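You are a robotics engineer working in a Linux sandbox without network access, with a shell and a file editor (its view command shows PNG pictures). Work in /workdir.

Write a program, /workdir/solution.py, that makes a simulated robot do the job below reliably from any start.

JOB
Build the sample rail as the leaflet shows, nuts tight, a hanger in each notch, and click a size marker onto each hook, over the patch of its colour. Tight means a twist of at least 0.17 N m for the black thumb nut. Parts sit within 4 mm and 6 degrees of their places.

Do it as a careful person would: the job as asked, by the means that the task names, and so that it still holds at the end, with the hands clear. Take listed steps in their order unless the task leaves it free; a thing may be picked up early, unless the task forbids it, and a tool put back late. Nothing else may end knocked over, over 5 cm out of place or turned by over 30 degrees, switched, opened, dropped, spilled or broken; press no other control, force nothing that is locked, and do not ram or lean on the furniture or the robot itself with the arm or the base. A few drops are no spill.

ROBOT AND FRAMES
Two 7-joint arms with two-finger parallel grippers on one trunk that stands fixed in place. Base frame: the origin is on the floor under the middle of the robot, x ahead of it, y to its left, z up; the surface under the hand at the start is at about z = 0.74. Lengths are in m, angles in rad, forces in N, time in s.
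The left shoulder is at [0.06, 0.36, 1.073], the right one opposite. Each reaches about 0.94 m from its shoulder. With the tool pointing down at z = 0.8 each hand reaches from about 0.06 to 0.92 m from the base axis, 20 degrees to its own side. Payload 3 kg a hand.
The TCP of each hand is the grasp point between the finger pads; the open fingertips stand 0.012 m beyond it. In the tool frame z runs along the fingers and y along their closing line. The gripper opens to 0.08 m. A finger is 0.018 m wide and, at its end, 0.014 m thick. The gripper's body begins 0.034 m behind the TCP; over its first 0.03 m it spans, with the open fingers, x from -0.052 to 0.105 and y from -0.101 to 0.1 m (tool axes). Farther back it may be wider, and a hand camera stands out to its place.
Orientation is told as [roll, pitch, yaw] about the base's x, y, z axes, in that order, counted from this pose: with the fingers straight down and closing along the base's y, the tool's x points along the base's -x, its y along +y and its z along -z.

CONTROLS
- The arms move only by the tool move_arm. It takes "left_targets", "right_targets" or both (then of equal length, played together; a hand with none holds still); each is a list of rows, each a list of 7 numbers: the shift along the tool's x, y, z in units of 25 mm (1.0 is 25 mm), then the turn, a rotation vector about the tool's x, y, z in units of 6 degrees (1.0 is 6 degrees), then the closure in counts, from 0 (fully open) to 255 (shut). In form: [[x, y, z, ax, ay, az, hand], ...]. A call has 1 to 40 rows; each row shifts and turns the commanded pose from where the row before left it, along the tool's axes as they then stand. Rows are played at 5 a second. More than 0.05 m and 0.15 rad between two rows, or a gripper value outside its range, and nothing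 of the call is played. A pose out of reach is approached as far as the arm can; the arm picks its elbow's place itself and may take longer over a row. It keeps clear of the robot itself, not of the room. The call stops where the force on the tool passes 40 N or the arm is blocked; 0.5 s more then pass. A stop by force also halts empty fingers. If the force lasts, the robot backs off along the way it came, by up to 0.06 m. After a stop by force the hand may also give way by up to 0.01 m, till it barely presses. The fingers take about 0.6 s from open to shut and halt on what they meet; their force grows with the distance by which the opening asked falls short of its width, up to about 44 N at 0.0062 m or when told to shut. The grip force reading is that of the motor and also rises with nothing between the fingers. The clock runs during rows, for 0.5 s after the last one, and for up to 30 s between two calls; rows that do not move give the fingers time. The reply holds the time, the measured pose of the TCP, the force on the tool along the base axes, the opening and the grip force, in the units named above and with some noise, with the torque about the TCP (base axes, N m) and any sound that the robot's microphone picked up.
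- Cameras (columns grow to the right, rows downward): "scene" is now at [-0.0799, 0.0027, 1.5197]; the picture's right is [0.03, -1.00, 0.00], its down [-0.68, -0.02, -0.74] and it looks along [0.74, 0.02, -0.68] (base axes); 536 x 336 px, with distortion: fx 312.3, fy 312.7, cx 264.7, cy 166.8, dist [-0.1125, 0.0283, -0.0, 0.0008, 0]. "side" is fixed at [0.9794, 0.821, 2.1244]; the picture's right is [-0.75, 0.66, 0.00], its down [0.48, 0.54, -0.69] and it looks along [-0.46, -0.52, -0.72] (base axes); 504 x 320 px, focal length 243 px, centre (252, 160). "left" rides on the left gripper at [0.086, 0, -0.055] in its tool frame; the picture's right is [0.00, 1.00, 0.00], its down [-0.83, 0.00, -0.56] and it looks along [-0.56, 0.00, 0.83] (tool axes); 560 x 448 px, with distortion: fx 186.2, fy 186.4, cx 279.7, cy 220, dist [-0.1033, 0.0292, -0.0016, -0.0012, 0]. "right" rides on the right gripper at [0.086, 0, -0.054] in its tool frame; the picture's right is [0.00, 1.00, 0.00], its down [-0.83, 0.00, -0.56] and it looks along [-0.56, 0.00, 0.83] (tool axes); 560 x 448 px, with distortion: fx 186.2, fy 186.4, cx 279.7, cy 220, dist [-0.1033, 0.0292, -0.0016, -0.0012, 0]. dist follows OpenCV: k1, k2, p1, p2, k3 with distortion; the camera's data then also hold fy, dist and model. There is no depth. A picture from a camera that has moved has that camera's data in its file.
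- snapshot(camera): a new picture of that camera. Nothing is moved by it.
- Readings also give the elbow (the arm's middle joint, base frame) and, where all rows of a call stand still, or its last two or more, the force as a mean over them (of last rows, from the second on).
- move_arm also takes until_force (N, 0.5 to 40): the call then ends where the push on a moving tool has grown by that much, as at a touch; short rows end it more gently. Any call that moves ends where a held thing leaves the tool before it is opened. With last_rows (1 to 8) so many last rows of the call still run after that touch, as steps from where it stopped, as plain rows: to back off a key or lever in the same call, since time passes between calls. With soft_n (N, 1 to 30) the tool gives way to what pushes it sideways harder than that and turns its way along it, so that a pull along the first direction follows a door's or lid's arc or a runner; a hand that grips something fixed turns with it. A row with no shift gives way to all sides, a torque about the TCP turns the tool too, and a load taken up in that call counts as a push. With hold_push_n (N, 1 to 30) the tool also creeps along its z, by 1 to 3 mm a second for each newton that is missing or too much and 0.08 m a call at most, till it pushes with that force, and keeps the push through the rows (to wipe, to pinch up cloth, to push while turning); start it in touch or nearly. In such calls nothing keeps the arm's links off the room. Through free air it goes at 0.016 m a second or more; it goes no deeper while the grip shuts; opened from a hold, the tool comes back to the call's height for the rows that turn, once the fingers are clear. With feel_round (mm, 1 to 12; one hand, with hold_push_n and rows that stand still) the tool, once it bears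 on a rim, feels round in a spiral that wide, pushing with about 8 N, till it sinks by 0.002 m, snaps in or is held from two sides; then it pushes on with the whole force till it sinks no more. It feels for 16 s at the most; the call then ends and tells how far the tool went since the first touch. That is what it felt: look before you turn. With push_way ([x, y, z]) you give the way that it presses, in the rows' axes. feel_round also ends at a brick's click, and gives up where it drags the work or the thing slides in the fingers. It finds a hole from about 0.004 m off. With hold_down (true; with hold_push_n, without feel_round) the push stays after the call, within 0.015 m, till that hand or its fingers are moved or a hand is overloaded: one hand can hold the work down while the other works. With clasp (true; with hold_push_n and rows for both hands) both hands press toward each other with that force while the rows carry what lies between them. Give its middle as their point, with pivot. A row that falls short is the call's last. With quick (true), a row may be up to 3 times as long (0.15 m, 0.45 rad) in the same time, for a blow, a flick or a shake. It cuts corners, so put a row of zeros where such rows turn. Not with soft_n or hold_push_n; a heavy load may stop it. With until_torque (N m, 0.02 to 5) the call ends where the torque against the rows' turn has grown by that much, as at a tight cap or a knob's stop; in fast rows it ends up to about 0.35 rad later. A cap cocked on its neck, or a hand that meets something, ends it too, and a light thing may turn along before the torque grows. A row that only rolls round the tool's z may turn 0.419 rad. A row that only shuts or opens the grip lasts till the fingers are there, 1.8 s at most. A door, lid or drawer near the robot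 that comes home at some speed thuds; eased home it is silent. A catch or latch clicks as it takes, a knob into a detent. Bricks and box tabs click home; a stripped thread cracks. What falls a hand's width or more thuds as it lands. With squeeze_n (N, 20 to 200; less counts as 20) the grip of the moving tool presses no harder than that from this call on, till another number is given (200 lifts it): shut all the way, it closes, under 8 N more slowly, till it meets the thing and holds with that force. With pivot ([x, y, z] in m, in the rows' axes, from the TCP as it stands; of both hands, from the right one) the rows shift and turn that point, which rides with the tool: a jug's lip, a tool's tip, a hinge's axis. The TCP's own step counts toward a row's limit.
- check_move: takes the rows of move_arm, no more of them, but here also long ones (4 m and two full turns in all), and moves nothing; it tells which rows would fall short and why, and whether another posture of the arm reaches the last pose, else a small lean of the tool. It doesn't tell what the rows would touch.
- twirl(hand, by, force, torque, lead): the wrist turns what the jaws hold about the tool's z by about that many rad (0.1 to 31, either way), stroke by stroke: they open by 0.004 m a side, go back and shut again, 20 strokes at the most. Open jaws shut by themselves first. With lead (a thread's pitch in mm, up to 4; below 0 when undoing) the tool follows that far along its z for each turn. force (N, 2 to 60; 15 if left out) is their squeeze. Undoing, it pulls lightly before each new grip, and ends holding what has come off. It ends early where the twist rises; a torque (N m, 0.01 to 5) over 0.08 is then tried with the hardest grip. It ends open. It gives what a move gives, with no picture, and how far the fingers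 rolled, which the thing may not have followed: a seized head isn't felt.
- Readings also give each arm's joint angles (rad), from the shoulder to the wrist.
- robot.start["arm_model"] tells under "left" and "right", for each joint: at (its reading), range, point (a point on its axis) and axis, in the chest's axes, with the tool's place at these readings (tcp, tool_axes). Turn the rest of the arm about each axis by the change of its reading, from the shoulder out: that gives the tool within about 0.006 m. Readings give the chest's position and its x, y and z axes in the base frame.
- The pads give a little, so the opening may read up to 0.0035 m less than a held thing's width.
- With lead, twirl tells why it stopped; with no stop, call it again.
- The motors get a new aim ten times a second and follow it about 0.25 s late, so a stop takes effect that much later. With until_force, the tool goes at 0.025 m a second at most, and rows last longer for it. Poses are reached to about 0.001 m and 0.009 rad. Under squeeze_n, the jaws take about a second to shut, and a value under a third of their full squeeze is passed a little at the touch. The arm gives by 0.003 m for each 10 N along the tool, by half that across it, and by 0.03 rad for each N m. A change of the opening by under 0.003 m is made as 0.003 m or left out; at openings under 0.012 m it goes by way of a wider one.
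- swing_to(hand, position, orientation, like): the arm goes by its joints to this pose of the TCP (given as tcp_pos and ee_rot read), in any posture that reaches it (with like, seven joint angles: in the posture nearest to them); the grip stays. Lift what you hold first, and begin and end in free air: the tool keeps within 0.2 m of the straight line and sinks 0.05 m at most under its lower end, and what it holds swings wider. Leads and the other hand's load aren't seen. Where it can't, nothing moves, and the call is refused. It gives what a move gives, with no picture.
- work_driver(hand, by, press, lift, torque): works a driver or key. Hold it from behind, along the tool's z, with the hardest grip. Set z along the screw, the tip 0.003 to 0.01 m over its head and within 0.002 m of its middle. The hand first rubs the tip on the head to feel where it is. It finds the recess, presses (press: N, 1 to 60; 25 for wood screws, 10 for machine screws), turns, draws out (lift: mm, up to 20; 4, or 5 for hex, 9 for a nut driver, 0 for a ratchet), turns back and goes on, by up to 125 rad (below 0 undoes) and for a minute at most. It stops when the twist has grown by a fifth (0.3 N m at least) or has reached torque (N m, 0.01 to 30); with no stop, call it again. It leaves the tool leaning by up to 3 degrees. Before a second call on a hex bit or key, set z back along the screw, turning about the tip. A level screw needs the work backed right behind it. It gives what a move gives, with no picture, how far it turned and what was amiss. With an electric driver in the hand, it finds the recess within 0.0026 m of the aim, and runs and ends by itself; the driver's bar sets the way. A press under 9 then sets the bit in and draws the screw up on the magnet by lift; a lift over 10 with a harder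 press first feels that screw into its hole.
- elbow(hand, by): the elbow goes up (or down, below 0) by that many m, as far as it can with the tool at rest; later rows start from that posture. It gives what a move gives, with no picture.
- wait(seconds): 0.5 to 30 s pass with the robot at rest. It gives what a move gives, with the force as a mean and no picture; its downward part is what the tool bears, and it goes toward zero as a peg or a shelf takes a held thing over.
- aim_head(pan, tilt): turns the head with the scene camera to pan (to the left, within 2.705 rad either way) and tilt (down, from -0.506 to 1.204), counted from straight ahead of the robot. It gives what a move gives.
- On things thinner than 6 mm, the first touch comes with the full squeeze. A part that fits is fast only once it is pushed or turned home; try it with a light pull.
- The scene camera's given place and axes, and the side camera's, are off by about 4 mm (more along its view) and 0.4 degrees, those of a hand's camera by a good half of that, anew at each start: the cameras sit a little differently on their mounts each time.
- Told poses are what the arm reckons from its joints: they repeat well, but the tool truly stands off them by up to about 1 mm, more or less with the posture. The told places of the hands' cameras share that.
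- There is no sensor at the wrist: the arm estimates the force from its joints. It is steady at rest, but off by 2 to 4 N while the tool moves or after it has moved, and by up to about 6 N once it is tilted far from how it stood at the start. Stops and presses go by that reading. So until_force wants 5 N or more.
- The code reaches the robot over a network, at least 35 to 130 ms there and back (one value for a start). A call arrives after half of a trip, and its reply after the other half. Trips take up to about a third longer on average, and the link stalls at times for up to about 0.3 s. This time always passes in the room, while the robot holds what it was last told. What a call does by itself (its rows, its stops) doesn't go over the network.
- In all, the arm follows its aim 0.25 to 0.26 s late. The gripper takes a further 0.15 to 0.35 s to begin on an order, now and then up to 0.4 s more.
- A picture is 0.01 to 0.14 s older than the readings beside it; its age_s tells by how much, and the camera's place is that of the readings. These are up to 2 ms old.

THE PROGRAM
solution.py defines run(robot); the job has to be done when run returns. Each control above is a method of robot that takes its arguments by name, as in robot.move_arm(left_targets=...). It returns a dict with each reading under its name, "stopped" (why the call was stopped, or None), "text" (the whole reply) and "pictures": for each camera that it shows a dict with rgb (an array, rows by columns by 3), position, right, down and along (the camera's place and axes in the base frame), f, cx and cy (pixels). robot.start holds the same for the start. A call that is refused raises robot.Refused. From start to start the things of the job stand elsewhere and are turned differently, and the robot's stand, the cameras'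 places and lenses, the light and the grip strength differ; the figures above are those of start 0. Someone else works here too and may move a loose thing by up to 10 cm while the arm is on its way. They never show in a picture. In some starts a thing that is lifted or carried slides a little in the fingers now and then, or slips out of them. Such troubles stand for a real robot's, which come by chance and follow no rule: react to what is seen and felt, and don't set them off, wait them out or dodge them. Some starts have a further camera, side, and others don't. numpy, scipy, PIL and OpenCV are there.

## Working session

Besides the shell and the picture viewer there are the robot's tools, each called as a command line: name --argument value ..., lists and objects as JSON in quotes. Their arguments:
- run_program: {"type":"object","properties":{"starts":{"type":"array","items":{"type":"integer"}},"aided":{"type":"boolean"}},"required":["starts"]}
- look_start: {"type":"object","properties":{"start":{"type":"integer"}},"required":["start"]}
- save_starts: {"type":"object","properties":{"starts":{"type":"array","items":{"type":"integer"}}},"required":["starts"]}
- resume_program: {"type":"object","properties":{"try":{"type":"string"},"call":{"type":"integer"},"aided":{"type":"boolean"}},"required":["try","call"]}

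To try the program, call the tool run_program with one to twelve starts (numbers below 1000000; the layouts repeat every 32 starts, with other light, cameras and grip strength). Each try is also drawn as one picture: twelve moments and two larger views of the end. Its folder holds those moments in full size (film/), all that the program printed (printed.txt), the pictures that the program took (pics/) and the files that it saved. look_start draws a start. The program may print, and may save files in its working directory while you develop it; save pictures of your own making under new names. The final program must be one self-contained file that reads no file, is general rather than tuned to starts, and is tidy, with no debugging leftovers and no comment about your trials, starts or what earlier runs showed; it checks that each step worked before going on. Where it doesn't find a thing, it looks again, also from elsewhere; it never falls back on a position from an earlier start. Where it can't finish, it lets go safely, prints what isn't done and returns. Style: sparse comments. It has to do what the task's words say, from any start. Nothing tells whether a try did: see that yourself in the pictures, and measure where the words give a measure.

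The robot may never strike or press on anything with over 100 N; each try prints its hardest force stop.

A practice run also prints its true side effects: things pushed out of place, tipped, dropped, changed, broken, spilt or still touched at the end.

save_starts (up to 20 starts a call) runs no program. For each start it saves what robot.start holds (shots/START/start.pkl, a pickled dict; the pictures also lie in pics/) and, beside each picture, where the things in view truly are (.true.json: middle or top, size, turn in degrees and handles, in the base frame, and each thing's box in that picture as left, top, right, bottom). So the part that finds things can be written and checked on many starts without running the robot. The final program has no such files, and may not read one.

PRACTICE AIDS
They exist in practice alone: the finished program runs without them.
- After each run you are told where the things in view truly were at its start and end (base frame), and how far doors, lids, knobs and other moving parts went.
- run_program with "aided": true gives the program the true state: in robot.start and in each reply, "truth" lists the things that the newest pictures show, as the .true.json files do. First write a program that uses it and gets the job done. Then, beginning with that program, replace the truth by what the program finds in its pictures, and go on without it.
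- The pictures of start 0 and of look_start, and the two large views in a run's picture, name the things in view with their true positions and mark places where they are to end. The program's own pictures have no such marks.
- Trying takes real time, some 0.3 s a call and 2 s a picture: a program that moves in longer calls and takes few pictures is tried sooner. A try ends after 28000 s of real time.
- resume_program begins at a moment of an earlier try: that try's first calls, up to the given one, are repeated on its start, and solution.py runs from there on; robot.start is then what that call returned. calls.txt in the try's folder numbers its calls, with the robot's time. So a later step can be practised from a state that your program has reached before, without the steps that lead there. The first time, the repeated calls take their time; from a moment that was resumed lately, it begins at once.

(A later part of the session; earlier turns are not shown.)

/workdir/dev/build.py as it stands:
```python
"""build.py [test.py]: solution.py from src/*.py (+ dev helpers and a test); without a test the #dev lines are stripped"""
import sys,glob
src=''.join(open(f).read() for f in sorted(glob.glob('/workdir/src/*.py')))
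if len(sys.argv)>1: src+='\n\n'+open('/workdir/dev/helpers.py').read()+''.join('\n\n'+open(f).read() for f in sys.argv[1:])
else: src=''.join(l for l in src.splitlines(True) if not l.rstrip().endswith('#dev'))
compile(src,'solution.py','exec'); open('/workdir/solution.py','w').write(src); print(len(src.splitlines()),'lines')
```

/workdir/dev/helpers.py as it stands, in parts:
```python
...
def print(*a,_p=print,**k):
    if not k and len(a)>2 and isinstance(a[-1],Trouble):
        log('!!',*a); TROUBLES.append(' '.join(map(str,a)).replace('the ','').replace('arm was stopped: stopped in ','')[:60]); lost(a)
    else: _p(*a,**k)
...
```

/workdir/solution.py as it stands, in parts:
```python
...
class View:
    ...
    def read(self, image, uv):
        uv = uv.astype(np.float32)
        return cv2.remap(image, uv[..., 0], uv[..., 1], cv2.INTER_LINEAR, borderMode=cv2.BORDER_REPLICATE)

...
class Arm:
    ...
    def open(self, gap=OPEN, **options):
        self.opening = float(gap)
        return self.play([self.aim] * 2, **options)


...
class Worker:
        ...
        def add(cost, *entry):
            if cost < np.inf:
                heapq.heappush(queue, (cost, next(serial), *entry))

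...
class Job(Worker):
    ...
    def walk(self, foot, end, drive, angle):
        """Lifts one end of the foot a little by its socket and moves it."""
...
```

```bash
cd /workdir && sed -n 1330,1760p solution.py
```

```text
        ahead, around = heading(point - arm.chain.shoulder), point + ring(8, 3, sides=6) * MM
        options = list(itertools.product(range(-80, 81, 20), (0, 15, 30), (0, 35, 70, 120, 170)))
        poses = [frame(point, rot(Z * ahead) @ rot(Y * -lean * DEG)) @ tool_pose(Z * (back + more * MM), (turned + swing) * DEG)
                 for swing, lean, more in options]
        costs = self.awkwardness(arm, poses) + np.abs(options) @ (0.04, 0.02, 0.02) + [4 * hidden((pose @ arm.lens)[:3, 3]) for pose in poses]
        free = (poses[k] for k in np.argsort(costs) if costs[k] < np.inf and clearance(arm.pieces(poses[k]), self.obstacles(arm)) > 15 * MM)
        for pose in itertools.islice(free, 6):
            if self.route(arm, pose):
                self.travel(arm, pose)
                return arm.look()
        raise Trouble('a place is out of sight')

    def inspect(self, arm, thing, point=None, back=55 * MM):
        """Measures a thing from two sides, and the loose things next to it. Returns the views."""
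        point = thing.centre if point is None else point
        if arm.gap < 0.05:
            arm.open()
        views = [self.look_at(arm, point, turned, back) for turned in (35, -35)]
        score = self.scene.refit(thing, views)
        if score > 0.3 and thing.certainty < 0.3:
            turned = wrap(heading(thing.pose[:3, 2]) - heading(point - arm.chain.shoulder), np.pi) / DEG
            views.append(self.look_at(arm, thing.centre, turned, 40 * MM))
            score = self.scene.refit(thing, views)
        if score < 0.33:
            raise Missing(thing)
        for other in self.scene.things:
            if other.shape in (NUT, MARKER) and not other.built and 0 < np.linalg.norm(other.centre - thing.centre) < 0.06:
                self.scene.refit(other, views)
        return views

    @staticmethod
    def tightness(tools, opening, obstacles):
        """A cost for how near the gripper comes to things at these poses, endless where it touches."""
        room = min(clearance(gripper(tool, opening), obstacles, 8 * MM) for tool in tools)
        return ((8 * MM - room) / (4 * MM)) ** 2 if room > -0.5 * MM else np.inf

    def options(self, arm, grips, goals, also=()):
        """Grips with one of the thing's `goals` for each, as (cost, grip, goal) from the cheapest on.

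        The thing has to pass the poses `also` as well. By then the other hand will be out of the way.
        """
        def strain(tools):
            return self.awkwardness(arm, [t @ shift(z=-back) for t in tools for back in (0, HOVER)]).reshape(-1, 2).max(1)

        def crowding(grip, tools):
            backed = [tool @ shift(z=-back) for tool in tools for back in (0, 0.012, 0.026, HOVER)]
            obstacles = self.obstacles(arm, grip.thing)
            return max(self.tightness(backed, grip.opening, obstacles), self.tightness(tools, grip.width, obstacles))

        def add(cost, *entry):
            if cost < np.inf:
                heapq.heappush(queue, (cost, next(serial), *entry))

        queue, serial = [], itertools.count()
        for grip, cost in zip(grips, strain([grip.pose for grip in grips])):
            add(cost + grip.cost, 'take', grip, None)
        while queue:
            cost, _, check, grip, goal = heapq.heappop(queue)
            tool_at = inv(grip.hold(grip.pose))
            if not check:
                yield cost, grip, goal
            elif check == 'take' and grip.fits:
                add(cost + crowding(grip, [grip.pose]), 'carry', grip, None)
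            with imagined(arm.other, grip=None):
                if check == 'carry':
                    tools, choices = [pose @ tool_at for pose in also], list(goals(grip))
                    cost += crowding(grip, tools) + strain(tools).max() if also else 0
                    for (extra, goal), more in zip(choices, strain([goal @ tool_at for _, goal in choices if cost < np.inf])):
                        add(cost + extra + more, 'leave', grip, goal)
                elif check == 'leave':
                    add(cost + crowding(grip, [goal @ tool_at]), None, grip, goal)

    def choose(self, arm, grips, goals, also=(), suits=lambda grip, goal: True):
        """The cheapest of the options for which there is a way to the thing and on to its goal."""
        failures = collections.Counter()
        for cost, grip, goal in self.options(arm, grips, goals, also):
            if failures[grip] > 2:
                continue
            hold = grip.hold(grip.pose)
            with imagined(arm, opening=grip.opening):
                way = self.route(arm, grip.pose @ shift(z=-HOVER))
            with imagined(arm, aim=self.lifted(arm, grip.pose), grip=grip, hold=hold), imagined(arm.other, grip=None):
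                way = way and self.route(arm, shift(z=30 * MM) @ goal @ inv(hold))
            if way and suits(grip, goal):
                return cost, grip, goal
            failures[grip] += 1
            if sum(failures.values()) > 15:
                break
        return np.inf, None, None

    def grasp(self, arm, grip, views=()):
        """Looks once more from just above, then shuts the fingers on the thing."""
        thing = grip.thing
        arm.open(grip.opening)
        self.travel(arm, grip.pose @ shift(z=-HOVER))
        view = arm.look()
        self.scene.refine(thing, [*views, view], 1 if views else 2)
        if fit(thing.shape, thing.pose, [view], 0.5, 0.2, others=self.obstacles(arm, thing), tries=4)[1] < 0.3:
            raise Missing(thing)
        self.move(arm, grip.pose @ shift(z=-0.7 * HOVER), step=15 * MM)
        if arm.move(grip.pose, step=5 * MM, until_force=TOUCH):
            if distance(arm.pose, grip.pose) > 3 * MM:
                raise Trouble(f'something is in the way to the {thing.name}')
            arm.move(arm.pose @ shift(z=-1 * MM))
        tool = arm.pose
        arm.open(0, squeeze_n=200)
        if not grip.width - 3.5 * MM < arm.gap < grip.span + 2.5 * MM:
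            arm.open(grip.opening)
            raise Trouble(f'the {thing.name} is not between the pads')
        arm.grip, arm.hold, arm.held_gap = grip, grip.hold(tool), arm.gap

    def take(self, arm, grip, views=()):
        self.grasp(arm, grip, views)
        grip.thing.home = grip.thing.pose
        self.move(arm, self.lifted(arm, arm.aim), step=12 * MM)

    def pick(self, thing, grips, goals, views=(), also=(), aids=()):
        """Takes a thing in a grip that suits one of its goals. Returns the arm and that goal.

        If it lies wrongly for that, the other hand first lifts it in one of the `aids` and holds it out.
        """
        nearer = self.body.nearer_arm(thing.centre)
        for arm in (nearer, nearer.other):
            _, grip, goal = self.choose(arm, grips, goals, also)
            if grip:
                self.take(arm, grip, views)
                return arm, goal
        helper = self.hold_out(thing, aids, grips, goals, views, also)
        arm = helper.other
        _, grip, goal = self.choose(arm, grips, goals, also)
        if not grip:
            raise Trouble(f'the {arm.side} hand cannot take the {thing.name} over')
        self.grasp(arm, grip)
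        self.release(helper, 70 * MM)
        thing.home = self.scene.upright_place(thing)
        self.park(helper)
        return arm, goal

    def hold_out(self, thing, aids, grips, goals, views, also):
        """Lifts a thing in one of the aids and holds it where the other hand can take it. Returns the arm."""
        def offers():
            for y, z, roll, yaw in itertools.product((-0.15, 0, 0.15), (1.02, 1.1), (0, 45, 90), range(0, 360, 90)):
                offer = shift(0.62, y, z) @ turn(X, helper.outward * roll * DEG) @ turn(Z, yaw * DEG)
                with imagined(thing, pose=offer):
                    free = clearance([(thing.shape, offer)], self.scene.others(thing)) > 20 * MM
                    cost = next(self.options(helper.other, grips, goals, also), [np.inf])[0] if free else np.inf
                if cost < np.inf:
                    yield cost + 5 * (z - 1), offer

        def on_own_side(aid):
            tool_at = inv(aid.hold(aid.pose))
            return [(cost, offer) for cost, offer in offered if (offer @ tool_at)[1, 2] * helper.outward < 0.1]

        def taken_over(aid, offer):
            with imagined(helper, aim=offer @ inv(aid.hold(aid.pose)), grip=aid), imagined(thing, pose=offer):
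                return self.choose(helper.other, grips, goals, also)[1]

        apart = [aid for aid in aids if any(clearance(gripper(shift(z=1) @ aid.pose, aid.opening),
                                                      gripper(shift(z=1) @ g.pose, g.opening)) > 15 * MM for g in grips)]
        nearer = self.body.nearer_arm(thing.centre)
        for helper in (nearer, nearer.other):
            if next(self.options(helper, apart, lambda aid: [(0, shift(z=0.1) @ thing.pose)]), None):
                offered = list(offers())
                _, aid, offer = self.choose(helper, apart, on_own_side, suits=taken_over)
                if aid:
                    self.take(helper, aid, views)
                    self.travel(helper, offer @ inv(helper.hold))
                    self.check_hold(helper)
                    thing.pose = helper.pose @ helper.hold
                    return helper
        raise Cramped(thing)

    def check_hold(self, arm):
        """Notices if the held thing has slid in the fingers. Returns the view."""
        thing = arm.held
        if arm.gap < max(arm.grip.width - 6 * MM, 1 * MM):
            raise Trouble(f'the {thing.name} slipped out')
        if thing.shape is HANGER and not arm.grip.point.any() and arm.held_gap - arm.gap > 0.2 * MM:
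            # The camera sees a hook edge-on, but the pads close in as its thin top slides down between them.
            arm.hold, arm.held_gap = arm.hold @ shift(z=-2.2 * MM - 2.1 * (arm.held_gap - arm.gap)), arm.gap
        view = arm.look()
        known = view.tool @ arm.hold
        shifts = 1 + 1.7 * np.abs(view.tool[2, :3])
        pose, score = fit(thing.shape, known, [view], shifts * (1, 0.2, 1), (0.2, 2 + 2 * (thing.shape.radius < 0.03), 0.2), view.tool)
        if score > max(fit(thing.shape, known, [view], 0.3, 0.1, view.tool, tries=4)[1] + 0.1, 0.3):
            arm.hold = inv(view.tool) @ pose
        view.blocks.append((thing.shape, view.tool @ arm.hold))
        return view

    def cross_check(self, arm, view):
        """Measures with the other hand's camera how far the held thing has turned between the pads."""
        thing = arm.held
        thing.pose = view.tool @ arm.hold
        views = [self.look_at(arm.other, thing.centre, 0, 0.1)]
        self.park(arm.other)
        starts = [view.tool @ turn(Y, angle * DEG) @ arm.hold for angle in range(-6, 7, 2)]
        pose, score = max((fit(thing.shape, start, views, 1, (0.1, 1, 0.1), view.tool) for start in starts), key=score_of)
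        if score > 0.3:
            arm.hold = inv(view.tool) @ pose

    def bring(self, arm, pose):
        """Takes the held thing exactly to a pose near by."""
        self.move(arm, pose @ inv(arm.hold), step=15 * MM)
        arm.settle(pose @ inv(arm.hold))

    def insert(self, arm, goal, entry):
        """Lowers the held thing into a seat that it meets `entry` above its goal; where it bears on the rim,
        tries the places around. Returns the goal as found."""
        def left():
            return (arm.pose @ arm.hold)[2, 3] - goal[2, 3]

        across = unit(arm.aim[:3, 1] * (1, 1, 0))
        for peck in PECKS:
            aimed = frame(peck @ [np.cross(across, Z), across]) @ goal
            self.bring(arm, shift(z=entry + 4 * MM) @ aimed)
            stopped = arm.move(shift(z=-left() - 3 * MM) @ arm.aim, step=min(entry / 4, 4 * MM), until_force=8)
            arm.aim = arm.pose
            if 'left the tool' in str(stopped):
                break
            if left() < min(0.62 * entry, 8 * MM):
                return aimed
            self.move(arm, shift(z=entry + 6 * MM - left()) @ arm.aim, step=10 * MM, rest=1)
            self.check_hold(arm)
        raise Trouble(f'the {arm.held.name} does not go into its seat')

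    def release(self, arm, back=HOVER):
        arm.held.pose = arm.pose @ arm.hold
        opening, arm.grip = arm.grip.opening, None
        arm.open(opening)
        arm.move(arm.aim @ shift(z=-back), step=20 * MM)

    def set_down(self, arm, goal):
        self.travel(arm, shift(z=30 * MM) @ goal @ inv(arm.hold))
        self.check_hold(arm)
        self.bring(arm, shift(z=30 * MM) @ goal)
        if arm.move(goal @ inv(arm.hold), step=3 * MM, until_force=7):
            arm.move(shift(z=1 * MM) @ arm.pose)
        self.release(arm)

    def cramp(self, place):
        """A cost for how far out and how near to tall things a place lies."""
        return (max(self.body.nearer_arm(place).range_to(place) - 0.7, 0) - min(self.scene.elbow_room(place), 0.15)) / (8 * MM)

    def draw_out(self, part, grips, views):
        """Lays a long part down in the open. A flat hanger that no grip reaches is dragged that way."""
        shape, others, places = part.shape, self.scene.others(part), []
        lying = turn(X, np.sign(part.pose[2, 1]) * 90 * DEG) if shape is HANGER else frame(axes=part.toppled[:3, :3])
        lying = resting(shape, turn(Z, -heading(lying[:3, shape.half.argmax()])) @ lying, 0)
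        spots = Grid((self.scene.front + 0.1, -0.45), (0.8, 0.55), 0.04).at(TABLE).reshape(-1, 3)
        for spot, yaw in itertools.product(sorted(spots, key=self.cramp)[:20], range(0, 360, 60)):
            level = flat(*spot[:2], 0, yaw * DEG) @ lying
            lifts = [lift for lift in np.arange(3, 30, 8) * MM if clearance([(shape, shift(z=lift) @ level)], others) > 0]
            with imagined(part, pose=level):
                cost = self.cramp(spot) + 3 * len(self.scene.crowd(part))
            places += [(cost + 100 * lift, shift(z=lift) @ level) for lift in lifts[:1]]
        try:
            self.set_down(*self.pick(part, grips, lambda grip: places, views))
        except Cramped:
            if shape is not HANGER or abs(part.pose[2, 1]) < 0.9 or not self.drag(part):
                raise

    def drags(self, hanger):
        """Ways to slide a flat hanger toward open space under the shut fingertips, as (cost, arm, tool pose, shift)."""
        def room(move):
            moved = [(HANGER, frame(move + 4 * MM * Z) @ hanger.pose)]
            return min(clearance(moved, others, 0), bounds(moved)[0, 0, 0] - self.scene.front - 25 * MM)

        others = self.scene.others(hanger)
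        ways = [list(itertools.takewhile(lambda move: room(move) > room(0 * X) - 1 * MM, np.outer(range(11), step)))
                for step in ring(15, 0, sides=16)[1:] * MM]
        ways = [(way, np.array([self.cramp(hanger.centre + move) for move in way]) - self.cramp(hanger.centre)) for way in ways]
        ways = [(way, gains) for way, gains in ways if gains.min() < -1]
        tools = [frame(place + 3.5 * MM * Z) @ attitude for place in apply(hanger.pose, HANGER_CORE[::2]) for attitude in FINGERTIPS]
        tools = [tool for tool in tools if clearance(gripper(tool, 0), others, 4 * MM) > 3 * MM]
        for arm in self.body.arms:
            costs = self.awkwardness(arm, tools)
            for k in np.argsort(costs)[:min(np.isfinite(costs).sum(), 60)]:
                for way, gains in ways:
                    poses = [frame(move) @ tools[k] for move in way]
                    strain = self.awkwardness(arm, poses) + [self.tightness([pose], 6 * MM, others) for pose in poses]
                    totals = np.maximum.accumulate(strain) / 2 + np.where(gains < -1, gains, np.inf)
                    if totals.min() < np.inf:
                        yield totals.min(), arm, tools[k], way[totals.argmin()]

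    def drag(self, hanger):
        """Draws a flat hanger that no grip reaches toward open space. Returns whether there was a way."""
        for _, arm, tool, move in sorted(self.drags(hanger), key=lambda drag: drag[0])[:30]:
            above = shift(z=10 * MM) @ tool
            with imagined(arm, opening=0), imagined(arm.other, grip=None):
                reached = self.route(arm, above) and self.route(arm, frame(move) @ above)
            if reached:
                arm.open(0)
                self.travel(arm, above)
                arm.settle(above)
                if arm.move(shift(z=-8 * MM) @ tool, step=2 * MM, until_force=6):
                    arm.move(arm.aim, arm.aim, frame(move) @ arm.aim, step=3 * MM, hold_push_n=8, push_way=(-arm.aim[2, :3]).tolist())
                arm.aim = arm.pose
                self.move(arm, shift(z=12 * MM) @ arm.aim, step=6 * MM)
                return True
        return False

    def put_back(self, arm):
        """Returns the held thing to where it lay; if that fails, lowers it onto what is below."""
        thing, goals = arm.held, []
        home, thing.home = thing.home, None
        if home is not None:
            goals = [turned_about(apply(home, thing.shape.middle), rot(Z * yaw), home) for yaw in (0, np.pi)]
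        for goal in goals:
            tool = goal @ inv(arm.hold)
            if self.awkwardness(arm, [tool])[0] + self.tightness([tool], arm.grip.opening, self.obstacles(arm)) < np.inf:
                return self.set_down(arm, goal)
        arm.move(shift(z=TABLE - arm.aim[2, 3]) @ arm.aim, step=5 * MM, until_force=7)
        return self.release(arm)

    def recover(self):
        """Leaves both hands empty and clear."""
        for arm in self.body.arms:
            arm.aim = arm.pose
            if arm.held and arm.held.name != 'foot' and arm.gap < 1 * MM:
                self.scene.things.remove(arm.held)
            if arm.held and (arm.held.name == 'foot' or arm.gap < 1 * MM):
                self.release(arm, 20 * MM)
        for arm in sorted(self.body.arms, key=lambda arm: bool(arm.held)):
            if arm.held:
                self.put_back(arm)
            self.park(arm)
            arm.open()


# ---------------------------------------------------------------- walking the foot into reach

HEEL = FOOT.half[0]
SWEEPS = [(end, way * 6 * MM * drive, way * 3.5 * DEG * (not drive)) for end in (-1, 1) for drive in (0, 1) for way in (-1, 1)]


def walked(place, spin, end, drive, angle):
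    """The foot's middle and direction (complex numbers) once one end has pushed it or swung it about the other."""
    turned = spin * np.exp(1j * angle)
    return place + drive * spin + end * HEEL * (turned - spin), turned


class Floorplan:
    """Where the foot may go, and how well each place suits the building."""

    def __init__(self, scene, arms):
        self.front, self.grid = scene.front, Grid((0.3, -0.8), (1.3, 0.8), 3 * MM)
        self.left, self.right = (arm.chain.shoulder[:2] @ [1, 1j] for arm in arms)
        points = np.concatenate([apply(pose, shape.points) for shape, pose in scene.others(scene.the('foot'))])
        self.low_room, self.high_room = (self.room(points[chosen]) for chosen in (points[:, 2] < 0.795, points[:, 2] > 0.795))
        palms = [t.centre + np.outer(np.linspace(-0.1, 0.1, 30), np.cross(Z, t.pose[:3, 0]))
                 for t in scene.loose('hanger') + scene.loose('rail')]
        self.pick_room = self.room(np.concatenate(palms or [np.zeros((1, 3))]))
        rim = FOOT.points[FOOT.points[:, 2] < 1 * MM][:, :2] @ [1, 1j]
        self.rim = np.r_[rim[::8], FOOT.corners[FOOT.corners[:, 2] == 0][:, :2] @ [1, 1j]]

    def cells(self, places):
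        return tuple(np.clip(((part - low) / self.grid.cell + 0.5).astype(int), 0, size - 1)
                     for part, low, size in zip((places.real, places.imag), self.grid.low, self.grid.shape))

    def room(self, points):
        free = np.ones(self.grid.shape, bool)
        free[self.cells(points[:, :2] @ [1, 1j])] = False
        return np.float32(ndimage.distance_transform_edt(free) * self.grid.cell)

    def margin(self, place, spin):
        return np.min([self.low_room[self.cells(place + spin * point)] for point in self.rim], axis=0)

    def flaws(self, place, spin):
        """The foot is to stand across the table, with every notch in reach of both arms and room to thread hangers;
        best with the patches at the back, so that this room lies over the table."""
        leftward = spin * np.sign(spin.imag)
        near, far = place + leftward * NOTCHES[-1], place - leftward * NOTCHES[-1]
        sockets = [place + end * leftward * SOCKET_X for end in (1, -1)]
        stretch = [np.abs(near - self.right) - 0.025, np.abs(far - 0.035j * spin - self.left), np.abs(sockets[0] - self.right) - 0.045]
        crowding = [2 * (self.front + HEEL * np.abs(spin.real) + FOOT.half[1] * np.abs(spin.imag) - place.real),
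                    *(0.06 - self.pick_room[self.cells(socket)] for socket in sockets),
                    *(0.05 - self.high_room[self.cells(near - 1j * spin * d)] for d in (-0.12, 0.1, 0.17, 0.24)),
                    0.4 * (self.front + 0.13 - place.real)]
        return ((np.maximum(np.subtract(stretch, 0.77), 0) / (18 * MM)) ** 2).sum(0) \
            + ((np.maximum(crowding, 0) / (12 * MM)) ** 2).sum(0) + (np.angle(leftward / 1j) / (12 * DEG)) ** 2 \
            + 14 * (spin.imag < 0)

    def allowed(self, place, spin, end):
        """How far along each row of poses a hand can take the foot by this end."""
        socket, heel = place + end * SOCKET_X * spin, place - end * HEEL * spin
        margin = self.margin(place, spin)
        free = ((np.minimum(np.abs(socket - self.left), np.abs(socket - self.right)) < 0.81)
                & (margin >= np.minimum(margin[:, :1], 9 * MM)) & (self.high_room[self.cells(socket)] > 0.06)
                & (place.real > self.front + 0.05) & (heel.real - FOOT.half[1] * np.abs(spin.imag) > self.front + 8 * MM))
        palms = [np.min([self.high_room[self.cells(socket + way * spin * d)] for d in (-0.085, -0.045, 0.045, 0.085)], axis=0) > 0.035
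                 for way in (1, 1j)]
        return np.any([np.cumprod(free & palm, axis=1) for palm in palms], axis=0)

    def plan(self, pose):
        """The moves (end, drive, angle) to the place that is best for its number of moves, and that place's flaws."""
        place, spin = np.array([pose[:2, 3] @ [1, 1j]]), np.array([pose[:2, 0] @ [1, 1j]])
        paths, seen, counts = [[]], np.zeros(0, complex), np.arange(27)
        best = (self.flaws(place, spin)[0], [])
        for depth in range(1, 17):
            if depth >= best[0] + len(best[1]) or not paths:
                break
            found = []
            for k, (end, drive, angle) in enumerate(SWEEPS):
                p, s = walked(place[:, None], spin[:, None], end, drive * counts, angle * counts)
                parent, count = np.nonzero(self.allowed(p, s, end))
                found.append((p[parent, count], s[parent, count], parent, count, np.full(len(count), k)))
            p, s, parent, count, sweep = (np.concatenate(part) for part in zip(*found))
            flaws = self.flaws(p, s)
            order = np.argsort(flaws)
            keys = (np.round(p / (10 * MM)) + 1000 * np.round(np.angle(s) / (5 * DEG)))[order]
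            first = np.sort(np.unique(keys, return_index=True)[1])
            first = first[~np.isin(keys[first], seen) | (first == 0)][:2500]
            seen, kept = np.r_[seen, keys[first]], order[first]
            place, spin = p[kept], s[kept]
            paths = [paths[parent[i]] + [np.multiply(SWEEPS[sweep[i]], (1, count[i], count[i]))] for i in kept]
            if paths and flaws[kept[0]] + depth < best[0] + len(best[1]):
                best = (flaws[kept[0]], paths[0])
        return best[1], best[0]


def foot_way(pose, end, drive, angle):
    """The foot's poses along a move."""
    shares = np.linspace(0, 1, 2 + int(abs(drive) / (15 * MM) + abs(angle) / (3 * DEG)))
    return [pose @ shift(x=share * drive - end * HEEL) @ turn(Z, share * angle) @ shift(x=end * HEEL) for share in shares]


# ---------------------------------------------------------------- the job

SOCKETS = {1: -SOCKET_X, 2: SOCKET_X}
POST_SEAT, NUT_ENTRY, MARKER_SEAT, MARKER_ENTRY = 9 * MM, 6 * MM, 16 * MM, 7 * MM
```

```bash
cd /workdir && sed -n 1760,2278p solution.py
```

```text
POST_SEAT, NUT_ENTRY, MARKER_SEAT, MARKER_ENTRY = 9 * MM, 6 * MM, 16 * MM, 7 * MM
RAIL_HEIGHT = TABLE + POST_SEAT + POST_LENGTH
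THREADED, STROKE, TWIST = 24 * MM, 2.6, 0.25
POST_FACES = [(X, 18), (Y, 18)]
MARKER_FACES = [(Y, 16), (X, 28), (Z, 20)]
NUT_FACES = [(axis, 24) for axis in ring(1, 0, sides=24)[:12]] + [(Z, 12)]
TRIES = 12


def spun(pose, count, cost=0.0):
    return [(cost, pose @ turn(Z, k * 2 * np.pi / count)) for k in range(count)]


def tilts(low, high, ease, best=0):
    return [(tilt, abs(abs(tilt) - best) / ease) for tilt in range(low, high + 1, 10)]


def turns_left(pose):
    """How many quarter turns it takes to stand a small part upright."""
    return 1 if np.abs(pose[2, :3]).argmax() < 2 else 0 if pose[2, 2] > 0 else 2


def bar_grips(thing, points, faces, depth, leans, up=None, skews=(0,)):
    """Grips across a bar; `points` pairs places (mm) with their costs, `faces` axes with the widths along them."""
    return [Grip(thing, np.multiply(point, MM), sign * axis, width * MM, depth * MM, tilt, cost + extra, up, skew)
            for axis, width in faces if up is not None or abs(thing.pose[2, :3] @ axis) < 0.6
            for sign in (-1, 1) for point, cost in points for tilt, extra in leans for skew in skews]


def ledge_grips(bar, points, faces, depth, leans):
    """Grips on a lying bar, with shallow ones for when it lies against a ledge."""
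    shallow = [(point, cost + 5) for point, cost in points]
    return bar_grips(bar, points, faces, depth, leans) + bar_grips(bar, shallow, faces, -0.5, leans)


def wide_grips(part, depths=(6.5, 2.5), ease=45, skews=(0,)):
    """Grips on a marker or a nut with any lean that the table allows."""
    faces = MARKER_FACES if part.shape is MARKER else [face for face in NUT_FACES if abs(part.pose[2, :3] @ face[0]) < 0.25]
    leans = [(tilt, (tilt / ease) ** 2) for tilt in (-35, *range(-30, 51, 10))]
    return [grip for depth in depths for grip in bar_grips(part, [((0, 0, 2), 3 - depth / 2.2)], faces, depth, leans, skews=skews)]


def marker_grips(marker):
    """Grips that leave a marker's slot free and can press it home."""
    grips = bar_grips(marker, [((0, 0, 0), 0)], MARKER_FACES[:2], 6.5, tilts(-40, 40, 20))
    return [grip for grip in grips if grip.hold(grip.pose)[2, 2] < -np.cos(22 * DEG)]


def hook_grips(hanger):
    return (bar_grips(hanger, [((0, 0, 0), 0)], [(Y, 7)], 2, tilts(-20, 20, 15), Z)
            + bar_grips(hanger, [((0, 0, -2), 3)], [(X, 28)], 8, tilts(-60, 60, 25), Z))


def frame_grips(hanger, scene):
    """Grips on the bar, the shoulders and the neck of a fallen hanger, as deep as what lies under it allows."""
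    def depth(point):
        place = apply(hanger.pose, np.multiply(point, MM))
        return np.clip((place[2] - TABLE - scene.support(place + ring(24, 0) * MM).max()) / MM - 3, 2.5, 6)

    members = [([(x, 0, -112.5) for x in (0, -40, 40, -70, 70)], Z, 7), ([(-7.5, 0, -38)], unit((0.93, 0, 0.37)), 10.5),
               *(([(side * 55, 0, -69), (side * 85, 0, -79.5)], unit((side * 0.34, 0, 0.94)), 10) for side in (-1, 1))]
    return [grip for points, across, width in members for point in points
            for grip in bar_grips(hanger, [(point, abs(point[0]) / 100)], [(across, width), (Y, 7)], depth(point),
                                  tilts(-30, 50, 20), skews=(0, -18, 18, -35, 35))]


def lifting_grips(part, scene):
    """Grips that lift a long part as it lies, whether or not they suit its seat."""
    if part.shape is POST:
        return ledge_grips(part, [(Z * z, abs(z - 85) / 40) for z in (25, 55, 85, 115, 145)], POST_FACES, 8, tilts(-30, 50, 20))
    if part.shape is RAIL:
        return ledge_grips(part, [((x, 0, 9), abs(x) / 60) for x in (0, -40, 40, -80, 80)], [(Z, 18), (Y, 8.4)], 4, tilts(-30, 30, 20))
    return frame_grips(part, scene)


class Job(Worker):
    """The steps of the leaflet. `done` holds the part of each finished step."""

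    def __init__(self, robot):
        super().__init__(robot)
        self.done = {}

    def to_do(self):
        notches = range(6)
        if ('rail',) in self.done:
            notches = sorted(notches, key=lambda k: self.notch(k)[1, 3])
        steps = [('foot',), *(('post', n) for n in SOCKETS), ('rail',), *((kind, n) for n in SOCKETS for kind in ('nut', 'tight nut')),
                 *(('hanger', k) for k in notches), *(('marker', k) for k in notches), ('review',)]
        return [step for step in steps if step not in self.done]

    def perform(self, step):
        work = {'foot': self.place_foot, 'post': self.set_post, 'rail': self.lay_rail, 'nut': self.set_nut,
                'tight nut': self.tighten, 'hanger': self.hang, 'marker': self.mark, 'review': self.review}[step[0]]
        try:
            self.done[step] = work(*step[1:])
        except Cramped as trouble:
            self.make_room(trouble.thing)
            self.bound_for = frame(trouble.thing.centre)
            raise
        self.scene.expected = None

    def make_room(self, part):
        """Moves a long part that no grip suits into the open, or else one of the parts that crowd it."""
        for thing in [part] * (part.shape not in (NUT, MARKER)) + self.scene.crowd(part):
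            arm = self.body.nearer_arm(thing.centre)
            with contextlib.suppress(Cramped):
                if thing.shape in (NUT, MARKER):
                    return self.turn_up(arm, thing, self.inspect(arm, thing))
                if thing.shape is not HANGER or not thing.stands:
                    return self.draw_out(thing, lifting_grips(thing, self.scene), self.inspect(arm, thing, back=0.1))
        return None

    def build(self):
        """Works through the steps. After any trouble it clears the hands and surveys the table anew."""
        troubles, lost_track = collections.Counter(), True
        while self.to_do():
            step = self.to_do()[0]
            if step[0] == 'marker':
                step = min((s for s in self.to_do() if s[0] == 'marker'), key=lambda s: troubles[s] // 2)
            try:
                if lost_track:
                    self.recover()
                    self.survey()
                self.perform(step)
                self.failed, lost_track = [], False
            except Trouble as trouble:
                print(*step, '-', trouble)
                if not any(arm.held and arm.gap < 1 * MM for arm in self.body.arms):
                    self.failed.append(self.bound_for)
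                troubles[step], lost_track = troubles[step] + 1, True
                if troubles[step] == TRIES:
                    return
                if isinstance(trouble, Missing) and trouble.thing.built:
                    self.done = {s: part for s, part in self.done.items() if part is not trouble.thing}
                for thing in self.scene.things:
                    thing.built &= thing in self.done.values()

    def fetch(self, name, seat):
        """The handiest loose part of that name, with the nearer arm."""
        def cost(thing):
            failures = sum(np.linalg.norm(f[:2, 3] - thing.centre[:2]) < 0.03 for f in self.failed)
            return np.linalg.norm(thing.centre - seat[:3, 3]) + 0.3 * (thing.stands + failures)

        if not self.scene.loose(name):
            raise Trouble(f'no {name} is to be seen')
        thing = min(self.scene.loose(name), key=cost)
        return thing, self.body.nearer_arm(thing.centre)

    def accept(self, arm, thing, seat, within=4 * MM):
        """Counts a part as built if it is seen in its seat, at a glance or from two sides."""
        thing.built, place, needed = True, apply(seat, thing.shape.middle), 0.52 if thing.shape is RAIL else 0.33
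        for sides in ((), (35, -35)):
            thing.pose = seat
            views = [self.look_at(arm, seat[:3, 3] if thing.shape is HANGER else place, turned) for turned in sides] or [arm.look()]
            tinted = thing.shape is not MARKER or any(view.shows(thing.name, apply(seat, MARKER.corners / 2)) > 0.4 for view in views)
            if tinted and self.scene.refine(thing, views, 2) > needed and (np.abs(thing.centre - place) < within).all():
                return thing
        raise Missing(thing)

    def found_seated(self, name, shape, seat):
        """A part that was lost may sit in its seat already."""
        self.scene.expected = Thing(name, shape, seat)
        near = [t for t in self.scene.loose(name) if np.linalg.norm(t.centre - self.scene.expected.centre) < 10 * MM]
        if near or self.scene.lacks(name):
            thing = Thing(name, shape, seat)
            self.scene.things = [t for t in self.scene.things if t not in near] + [thing]
            try:
                return self.accept(self.body.nearer_arm(thing.centre), thing, seat)
            except Missing:
                self.scene.things = self.scene.things[:-1] + near
        return None

    def deliver(self, arm, goal, seat, entry):
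        thing = arm.held
        self.travel(arm, shift(z=entry + 20 * MM) @ goal @ inv(arm.hold))
        view = self.check_hold(arm)
        if thing.shape is RAIL and abs(arm.aim[2, 1]) > 0.7:
            self.cross_check(arm, view)
        self.insert(arm, goal, entry)
        self.release(arm, 60 * MM)
        return self.accept(arm, thing, seat)

    def place_foot(self):
        foot = self.scene.the('foot')
        floorplan = Floorplan(self.scene, self.body.arms)
        for _ in range(40):
            moves, _ = floorplan.plan(foot.pose)
            if not moves:
                return foot
            self.walk(foot, *moves[0])
        raise Trouble('the foot does not come into place')

    def walk(self, foot, end, drive, angle):
        """Lifts one end of the foot a little by its socket and moves it."""
        socket, others = np.array([end * SOCKET_X, 0, SOCKET_TOP]), self.scene.others(foot)
        grips = [grip for axis, cost in ((X, not drive), (Y, 2 * bool(drive)))
                 for grip in bar_grips(foot, [(socket / MM, cost)], [(axis, 27)], 23, [(t, abs(t) / 30) for t in (0, -15, 15, -28, 28)])]
        for share in (1, 0.6, 0.3):
            way, options = foot_way(foot.pose, end, share * drive, share * angle), []
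            for arm, grip in itertools.product(self.body.arms, grips):
                tools = [pose @ inv(foot.pose) @ grip.pose for pose in (*way[::4], way[-1])]
                if np.abs(np.diff([arm.lean_and_spin(tool)[1] for tool in tools])).max() < 1:
                    cost = grip.cost + self.awkwardness(arm, tools).max()
                    if cost < np.inf:
                        options.append((cost + self.tightness(tools, 0.045, others), arm, grip))
            cost, arm, grip = min(options, key=lambda option: option[0], default=(np.inf, None, None))
            if cost < np.inf:
                break
        else:
            raise Trouble('no grip on the foot will do')
        grip.opening = 0.045
        self.grasp(arm, grip)
        way, hand = foot_way(foot.pose, end, share * drive, share * angle), inv(foot.pose) @ arm.aim
        half, lifted = (shift(-end * HEEL) @ turn(Y, -end * tilt * DEG) @ shift(end * HEEL) @ hand for tilt in (1.4, 2.8))
        stopped = arm.play([way[0] @ half, way[0] @ lifted, *(pose @ lifted for pose in way)])
        arm.move(arm.aim @ inv(lifted) @ hand, step=4 * MM)
        arm.hold = inv(arm.pose) @ flat(*(arm.pose @ arm.hold)[:2, 3], TABLE, heading((arm.pose @ arm.hold)[:3, 0]))
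        self.release(arm)
        view = self.look_at(arm, apply(foot.pose, socket / 3), 0, 0.12)
        foot.pose, score = best_fit(FOOT, [foot.pose, *way[:-1]], [view], (5, 5, 0), (0, 0, 1.5), others)
        if stopped or score < 0.3:
            raise Trouble('the foot did not follow')

    def set_post(self, number):
        foot = self.scene.the('foot')
        if seated := self.found_seated('post', POST, foot.pose @ shift(SOCKETS[number], 0, POST_SEAT)):
            return seated
        socket = apply(foot.pose, (SOCKETS[number], 0, SOCKET_TOP))
        self.inspect(self.body.nearer_arm(socket), foot, socket)
        seat = foot.pose @ shift(SOCKETS[number], 0, POST_SEAT)
        post, arm = self.fetch('post', seat)
        views = self.inspect(arm, post, apply(post.pose, Z * 0.11), 0.08)
        grips = ledge_grips(post, [(Z * 146, 0), (Z * 120, 1), (Z * 95, 2)], POST_FACES, 8, tilts(-30, 30, 15, 10))
        return self.deliver(*self.pick(post, grips, lambda grip: spun(seat, 4), views), seat, SOCKET_TOP - POST_SEAT)

    def stud(self, number):
        """The tip of a post's stud, measured anew."""
        post, tip = self.done['post', number], Z * (POST_LENGTH + STUD_LENGTH)
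        self.inspect(self.body.nearer_arm(post.centre), post, apply(post.pose, tip), 45 * MM)
        return apply(post.pose, tip)

    def lay_rail(self):
        first, second = map(self.stud, SOCKETS)
        seat = flat(*(first + second)[:2] / 2, RAIL_HEIGHT, heading(second - first))
        if seated := self.found_seated('rail', RAIL, seat):
            return seated
        rail, arm = self.fetch('rail', seat)
        views = self.inspect(arm, rail, back=0.1)
        grips = bar_grips(rail, [((x, 0, 7), abs(x) / 30) for x in (0, -20, 20, -40, 40)], [(Y, 8.4)], 4, tilts(-30, 30, 20), Z)
        sideways = lifting_grips(rail, self.scene)
        arm, goal = self.pick(rail, grips + sideways * int(abs(rail.pose[2, 1]) > 0.7), lambda grip: spun(seat, 2), views, aids=sideways)
        return self.deliver(arm, goal, seat, STUD_LENGTH)

    def set_nut(self, number):
        """A nut goes on hub first; one that cannot be turned over holds the other way up as well."""
        def goals(grip):
            return spun(seat, 12) + spun(seat @ turn(X, np.pi), 12) * (len(self.failed) > 1)

        seat = flat(*self.stud(number)[:2], RAIL_HEIGHT + STUD_LENGTH + NUT_HEIGHT / 2 - NUT_ENTRY, 0)
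        if seated := self.found_seated('nut', NUT, shift(z=-NUT_ENTRY / 2) @ seat):
            return seated
        nut, grips, views = self.prepare('nut', seat, lambda nut: wide_grips(nut, (6.5, 3.5, 1), 25), goals)
        arm, goal = self.pick(nut, grips, goals, views)
        return self.deliver(arm, goal, goal, NUT_ENTRY)

    def straddle(self, arm, place, yaw, opening):
        """Lowers the open fingers around a small part. Returns the tool's pose."""
        tool = tool_pose(place + Z * 9 * MM, yaw)
        arm.open(opening)
        self.travel(arm, shift(z=30 * MM) @ tool)
        self.move(arm, tool, step=5 * MM, until_force=TOUCH)
        arm.settle(tool)
        return tool

    def tighten(self, number):
        """Turns a nut down stroke by stroke, with the fingertips just above the rail's teeth."""
        nut, seat = self.done['nut', number], RAIL_HEIGHT + EYE_HEIGHT + NUT_HEIGHT / 2
        arm = self.body.nearer_arm(nut.centre)
        self.inspect(arm, nut, back=45 * MM)
        tool = self.straddle(arm, np.r_[nut.centre[:2], seat + 3.7 * MM], arm.middle_spin(nut.centre) + STROKE / 2, 38 * MM)
        for _ in range(24):
            stopped = self.body.call('twirl', hand=arm.side, by=STROKE, force=15, torque=TWIST, lead=1.0)['stopped']
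            arm.aim = arm.pose
            if stopped:
                break
            self.move(arm, tool, rest=1)
            arm.settle(tool, 0.8 * MM)
        self.move(arm, shift(z=HOVER) @ arm.aim, step=20 * MM)
        if 'rose to the torque' not in str(stopped):
            raise Trouble(f'the nut is not tight: {stopped}')
        return self.accept(arm, nut, frame((*arm.aim[:2, 3], seat), nut.toppled[:3, :3]), (5 * MM, 5 * MM, 2.5 * MM))

    def notch(self, number):
        """A hanger's pose in a notch, as nearly over its patch as the play allows. Its hook opens away from the patch."""
        rail = self.done['rail',].pose
        patch = apply(inv(rail) @ self.scene.the('foot').pose, PATCHES[number])
        along = np.clip(patch[0], NOTCHES[number] - 1 * MM, NOTCHES[number] + 1 * MM)
        return flat(*apply(rail, X * along)[:2], RAIL_HEIGHT + NOTCH_FLOOR, heading(rail[:3, 1]))

    def hang(self, number):
        """Threads a hanger under the rail at a free notch that the arm reaches, and slides it along to its own."""
        rail = self.done['rail',]
        rail_views = self.inspect(self.body.nearer_arm(rail.centre), rail, back=0.08)
        seat = self.notch(number)
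        if seated := self.found_seated('hanger', HANGER, seat):
            return seated
        hanger, arm = self.fetch('hanger', seat)
        views = () if hanger.stands else self.inspect(arm, hanger, back=0.1)
        before, others = seat @ shift(-35 * MM, 0, THREADED), self.scene.others(hanger)

        def threading(entry):
            return [entry, entry @ turn(Y, -30 * DEG) @ shift(50 * MM), before]

        def entries(grip):
            tool_at = inv(grip.hold(grip.pose))
            for k in range(6):
                if not any(('hanger', j) in self.done for j in range(min(k, number), max(k, number) + 1)):
                    entry = self.notch(k) @ shift(-85 * MM, 0, THREADED) @ turn(Y, 30 * DEG)
                    yield 0.1 * abs(k - number) + self.tightness([threading(entry)[1] @ tool_at], grip.width, others), entry

        arm, entry = self.pick(hanger, hook_grips(hanger), entries, views, [shift(z=8 * MM) @ seat, before],
                               frame_grips(hanger, self.scene))
        self.travel(arm, entry @ inv(arm.hold), 0)
        way_in = threading(entry)
        try:
            self.move(arm, *(pose @ inv(arm.hold) for pose in way_in), step=25 * MM, rest=2)
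            self.scene.refine(rail, [*rail_views, self.check_hold(arm)])
            self.hook_on(arm, self.notch(number))
        except Trouble:
            if arm.gap > 1 * MM:
                arm.move(*(pose @ inv(arm.hold) for pose in (seat @ shift(-6 * MM, 0, THREADED), *way_in[::-1])), step=15 * MM)
            raise
        self.release(arm)
        return self.accept(arm, hanger, seat, 6 * MM)

    def hook_on(self, arm, seat):
        self.bring(arm, seat @ shift(-25 * MM, 0, THREADED))
        for x, z, allowance in ((-6 * MM, THREADED, 3 * MM), (0, 15 * MM, 4 * MM), (0, 8 * MM, 10 * MM)):
            tool = seat @ shift(x, 0, z) @ inv(arm.hold)
            if arm.move(tool, step=4 * MM, until_force=8):
                if distance(arm.pose, tool) > allowance or arm.gap < 1 * MM:
                    raise Trouble('the hanger does not go into its notch')
                arm.move(shift(z=1 * MM) @ arm.pose)

    def free_spots(self, arm, part):
        """Places on the table or the board where a leaning hand can set a small part down and take it again."""
        room, others, spots = Shape([drum(30, 2, 30)], step=6), self.scene.others(part), []
        low, high = self.scene.the('board').centre[1] - 0.1, self.scene.the('rack').centre[1]
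        for place in Grid((self.scene.front + 0.06, low), (0.85, high), 0.025).at(TABLE).reshape(-1, 3):
            levels = self.scene.support(place + box((-22, 22), (-22, 22), (0,)) * MM)
            place[2] += levels.max()
            if 0.45 < arm.range_to(place) < 0.76 and not np.ptp(levels) and clearance([(room, frame(place))], others) > 1 * MM:
                spots.append(place)
        tools = [tool_pose(place + Z * 15 * MM, heading(place - arm.chain.shoulder), pitch * DEG) for place in spots for pitch in (-30, 0, 40)]
        costs = self.awkwardness(arm, tools) + [self.tightness([tool], 0.04, others) for tool in tools] if tools else []
        costs = np.minimum(costs, 4).reshape(-1, 3) @ (2, 2, 1) + [
            2 * np.linalg.norm(place - part.centre) - 25 * min(self.scene.elbow_room(place), 0.18) for place in spots]
        return [spots[k] for k in np.argsort(costs)[:15:3]]

    @staticmethod
    def turnings(grip, spots, most_left):
        """Poses to let a part go in, so that at most so many quarter turns are left to stand it up, with their costs."""
        hold, attitudes = grip.hold(grip.pose), []
        for tilt in range(-30, 51, 5):
            tool = tool_pose((0, 0, 0), 0, tilt * DEG)
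            topple = np.arccos(np.abs((tool @ hold @ turn(Z, heading(grip.axis)))[2, :3]).max().clip(0, 1)) / DEG
            on_edge = grip.thing.shape is NUT and turns_left(tool @ hold)
            if topple < (13 if on_edge else 26) and turns_left(tool @ hold) <= most_left:
                lowest = bounds([(grip.thing.shape, tool @ hold), *gripper(tool, grip.opening)[:2]])[:, 0, 2]
                fall = (lowest[0] - lowest.min()) / (3 * MM)
                attitudes.append(((topple / 15) ** 2 + (tilt / 50) ** 2 + fall ** 2, shift(z=1 * MM - lowest.min()) @ tool @ hold))
        yaw = heading(grip.pose[:3, 1]) - 90 * DEG
        return [(cost + 0.1 * rank + 0.3 * spin ** 2, flat(*spot, yaw + spin) @ attitude)
                for cost, attitude in sorted(attitudes, key=lambda a: a[0])[:2]
                for rank, spot in enumerate(spots) for spin in np.arange(-180, 180, 30) * DEG]

    def turn_up(self, arm, part, views):
        """Gives a small part a quarter turn toward upright, or else moves it to where the next step can be done."""
        def upward(grip):
            return self.turnings(grip, spots, left - 1)

        def nearer(grip):
            return places + [(cost + 40, goal) for cost, goal in self.turnings(grip, spots, 2)]

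        spots, left = self.free_spots(arm, part), turns_left(part.pose)
        if left and any(self.choose(hand, wide_grips(part), upward)[1] for hand in self.body.arms):
            return self.set_down(*self.pick(part, wide_grips(part), upward, views))
        places = []
        for spot, yaw in itertools.product(spots, range(0, 360, 45)):
            place = flat(*spot[:2], 0, yaw * DEG) @ resting(part.shape, frame(axes=part.toppled[:3, :3]), spot[2] - TABLE)
            with imagined(part, pose=place):
                cost = self.choose(arm, wide_grips(part), upward)[0] if left else 0
            if cost < np.inf:
                places.append((cost, place))
            if yaw == 315 and len(places) > 3:
                break
        skews = (0, -15, 15, -30, 30) if part.shape is MARKER else (0,)
        return self.set_down(*self.pick(part, wide_grips(part, skews=skews), nearer, views))

    def prepare(self, name, seat, grips_on, goals):
        """Turns or moves a small part till it can be taken to its seat. Returns it with its grips and its views."""
        for _ in range(6):
            part, arm = self.fetch(name, seat)
            views = self.inspect(arm, part)
            if any(self.choose(hand, grips_on(part), goals)[1] for hand in self.body.arms):
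                return part, grips_on(part), views
            self.turn_up(arm, part, views)
        raise Trouble(f'the {name} does not come to stand upright')

    def mark(self, number):
        hanger, colour = self.done['hanger', number], self.scene.patches[number]

        def seat():
            return flat(*apply(hanger.pose, Z * MARKER_SEAT), heading(hanger.pose[:3, 0]))

        def goals(grip):
            return spun(seat(), 2, grip.width / 0.012)

        if seated := self.found_seated(colour, MARKER, seat()):
            self.tap(self.body.nearer_arm(seated.centre), seated)
            return seated
        marker, grips, views = self.prepare(colour, seat(), marker_grips, goals)
        hook_views = self.inspect(self.body.nearer_arm(marker.centre), hanger, hanger.pose[:3, 3], 45 * MM)
        arm, goal = self.pick(marker, grips, goals, views)
        self.travel(arm, shift(z=35 * MM) @ goal @ inv(arm.hold))
        flip = inv(seat()) @ goal
        self.scene.refine(hanger, [*hook_views, self.check_hold(arm)])
        self.body.heard = ''
        goal = self.insert(arm, seat() @ flip, MARKER_ENTRY)
        self.press(arm, goal @ inv(arm.hold), 19)
        self.release(arm, 30 * MM)
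        arm.open()
        self.accept(arm, marker, seat())
        if 'snap' not in self.body.heard:
            self.tap(arm, marker)
        if 'snap' not in self.body.heard:
            raise Missing(marker)
        return marker

    def tap(self, arm, marker):
        """Presses a marker home with the shut fingertips."""
        top = marker.centre + Z * (MARKER.half[2] + 12 * MM)
        tools = [tool_pose(top, heading(marker.pose[:3, 0]) + yaw * DEG, pitch * DEG) for yaw in range(0, 360, 90) for pitch in (0, -10, 10)]
        tool = tools[np.argmin(self.awkwardness(arm, tools) + [0, 1, 1] * 4)]
        arm.open(0)
        self.travel(arm, shift(z=20 * MM) @ tool)
        self.body.heard = ''
        self.press(arm, tool, 31)
        self.move(arm, self.lifted(arm, arm.aim), step=20 * MM)
        arm.open()

    def press(self, arm, tool, force):
        """Presses down at about this tool pose till a snap is heard or the force is reached, then eases off."""
        if 'snap' not in self.body.heard:
            arm.move(shift(z=-1 * MM) @ tool, step=2.5 * MM, until_force=8)
        for _ in range(14):
            missing = force - arm.reading('ft_force')[2]
            if 'snap' in self.body.heard or missing < 1:
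                break
            if arm.move(shift(z=-np.clip(missing / 2.5, 1, 2.5) * MM) @ arm.aim, rest=1):
                break
        arm.move(arm.pose, step=5 * MM)

    def nudge(self, arm, place, yaw, opening, gap):
        """Centres and squares a part between the fingers, which do not squeeze it."""
        yaw = min(yaw, yaw + np.pi, key=lambda yaw: self.awkwardness(arm, [tool_pose(place, yaw)])[0])
        self.straddle(arm, place, yaw, opening)
        arm.open(gap)
        arm.open(opening)
        self.move(arm, self.lifted(arm, arm.aim), step=20 * MM)

    def straighten(self, number):
        """Centres a nut over its socket. Returns whether it was off."""
        foot, nut = self.scene.the('foot'), self.done['nut', number]
        arm = self.body.nearer_arm(nut.centre)
        self.scene.refine(foot, self.inspect(arm, nut, back=45 * MM))
        along, across, height = apply(inv(foot.pose), nut.centre)
        if abs(across) < 1.3 * MM:
            return False
        self.nudge(arm, apply(foot.pose, (along, -np.sign(across) * MM, height)), heading(foot.pose[:3, 0]), 38 * MM, 26 * MM)
        return True

    def square_up(self, arm, number):
        """Looks whether a hanger and its marker sit as they should, and squares them in the notch if need be."""
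        seat = self.notch(number)
        for allowance in (1, 1.4, 1.8, 2):
            self.look_at(arm, seat[:3, 3], 0)
            off = inv(seat) @ self.accept(arm, self.done['hanger', number], seat, 7 * MM).pose
            self.accept(arm, self.done['marker', number], seat @ shift(z=MARKER_SEAT), 7 * MM)
            if abs(off[1, 3]) < allowance * 1.7 * MM and abs(heading(off[:3, 0])) < allowance * 2.5 * DEG:
                return
            self.nudge(arm, apply(seat, Z * MARKER_SEAT), heading(seat[:3, 0]), 27 * MM, 16 * MM)
        raise Trouble('a hanger does not sit square')

    def review(self):
        """Sets the posts upright and checks all hangers and markers."""
        for _ in range(3):
            if not sum(map(self.straighten, SOCKETS)):
                break
        rail = self.done['rail',]
        first, second = (self.done['nut', number].centre for number in SOCKETS)
        rail.pose = flat(*(first + second)[:2] / 2, RAIL_HEIGHT, heading(second - first))
        arm = self.body.nearer_arm(rail.centre)
        self.inspect(arm, rail, back=0.08)
        for number in range(6):
            self.square_up(arm, number)


def run(robot):
    job = Job(robot)
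    job.build()
    for _ in range(3):
        try:
            job.recover()
            break
        except Trouble as trouble:
            print('Clearing the hands -', trouble)
    if job.to_do():
        print('Not done:', ', '.join(' '.join(map(str, step)) for step in job.to_do()))
```

```bash
cd /workdir && rm -f tmp/smoke/log.txt; timeout 550 python dev/smoke.py 40 2>&1 | tail -8; python dev/build.py; python -m pyflakes solution.py 2>&1 | head; python - <<'E'
import ast,re
s=open('/workdir/solution.py').read()
t=ast.parse(s)
names=set()
for n in ast.walk(t):
    if isinstance(n,(ast.FunctionDef,ast.ClassDef)): names.add(n.name)
for n in t.body:
    if isinstance(n,ast.Assign):
        for x in ast.walk(n.targets[0]):
            if isinstance(x,ast.Name): names.add(x.id)
print([n for n in names if len(re.findall(r'\b'+n+r'\b',s))<2])
E
cp solution.py tmp/solution_v2.py
```

```text
foot - move_arm was refused: enough
foot - move_arm was refused: enough
foot - move_arm was refused: enough
foot - move_arm was refused: enough
Clearing the hands - move_arm was refused: enough
Clearing the hands - move_arm was refused: enough
Clearing the hands - move_arm was refused: enough
Not done: foot, post 1, post 2, rail, nut 1, tight nut 1, nut 2, tight nut 2, hanger 0, hanger 1, hanger 2, hanger 3, hanger 4, hanger 5, marker 0, marker 1, marker 2, marker 3, marker 4, marker 5, review
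2278 lines
python3.13: No module named pyflakes
['run']
```

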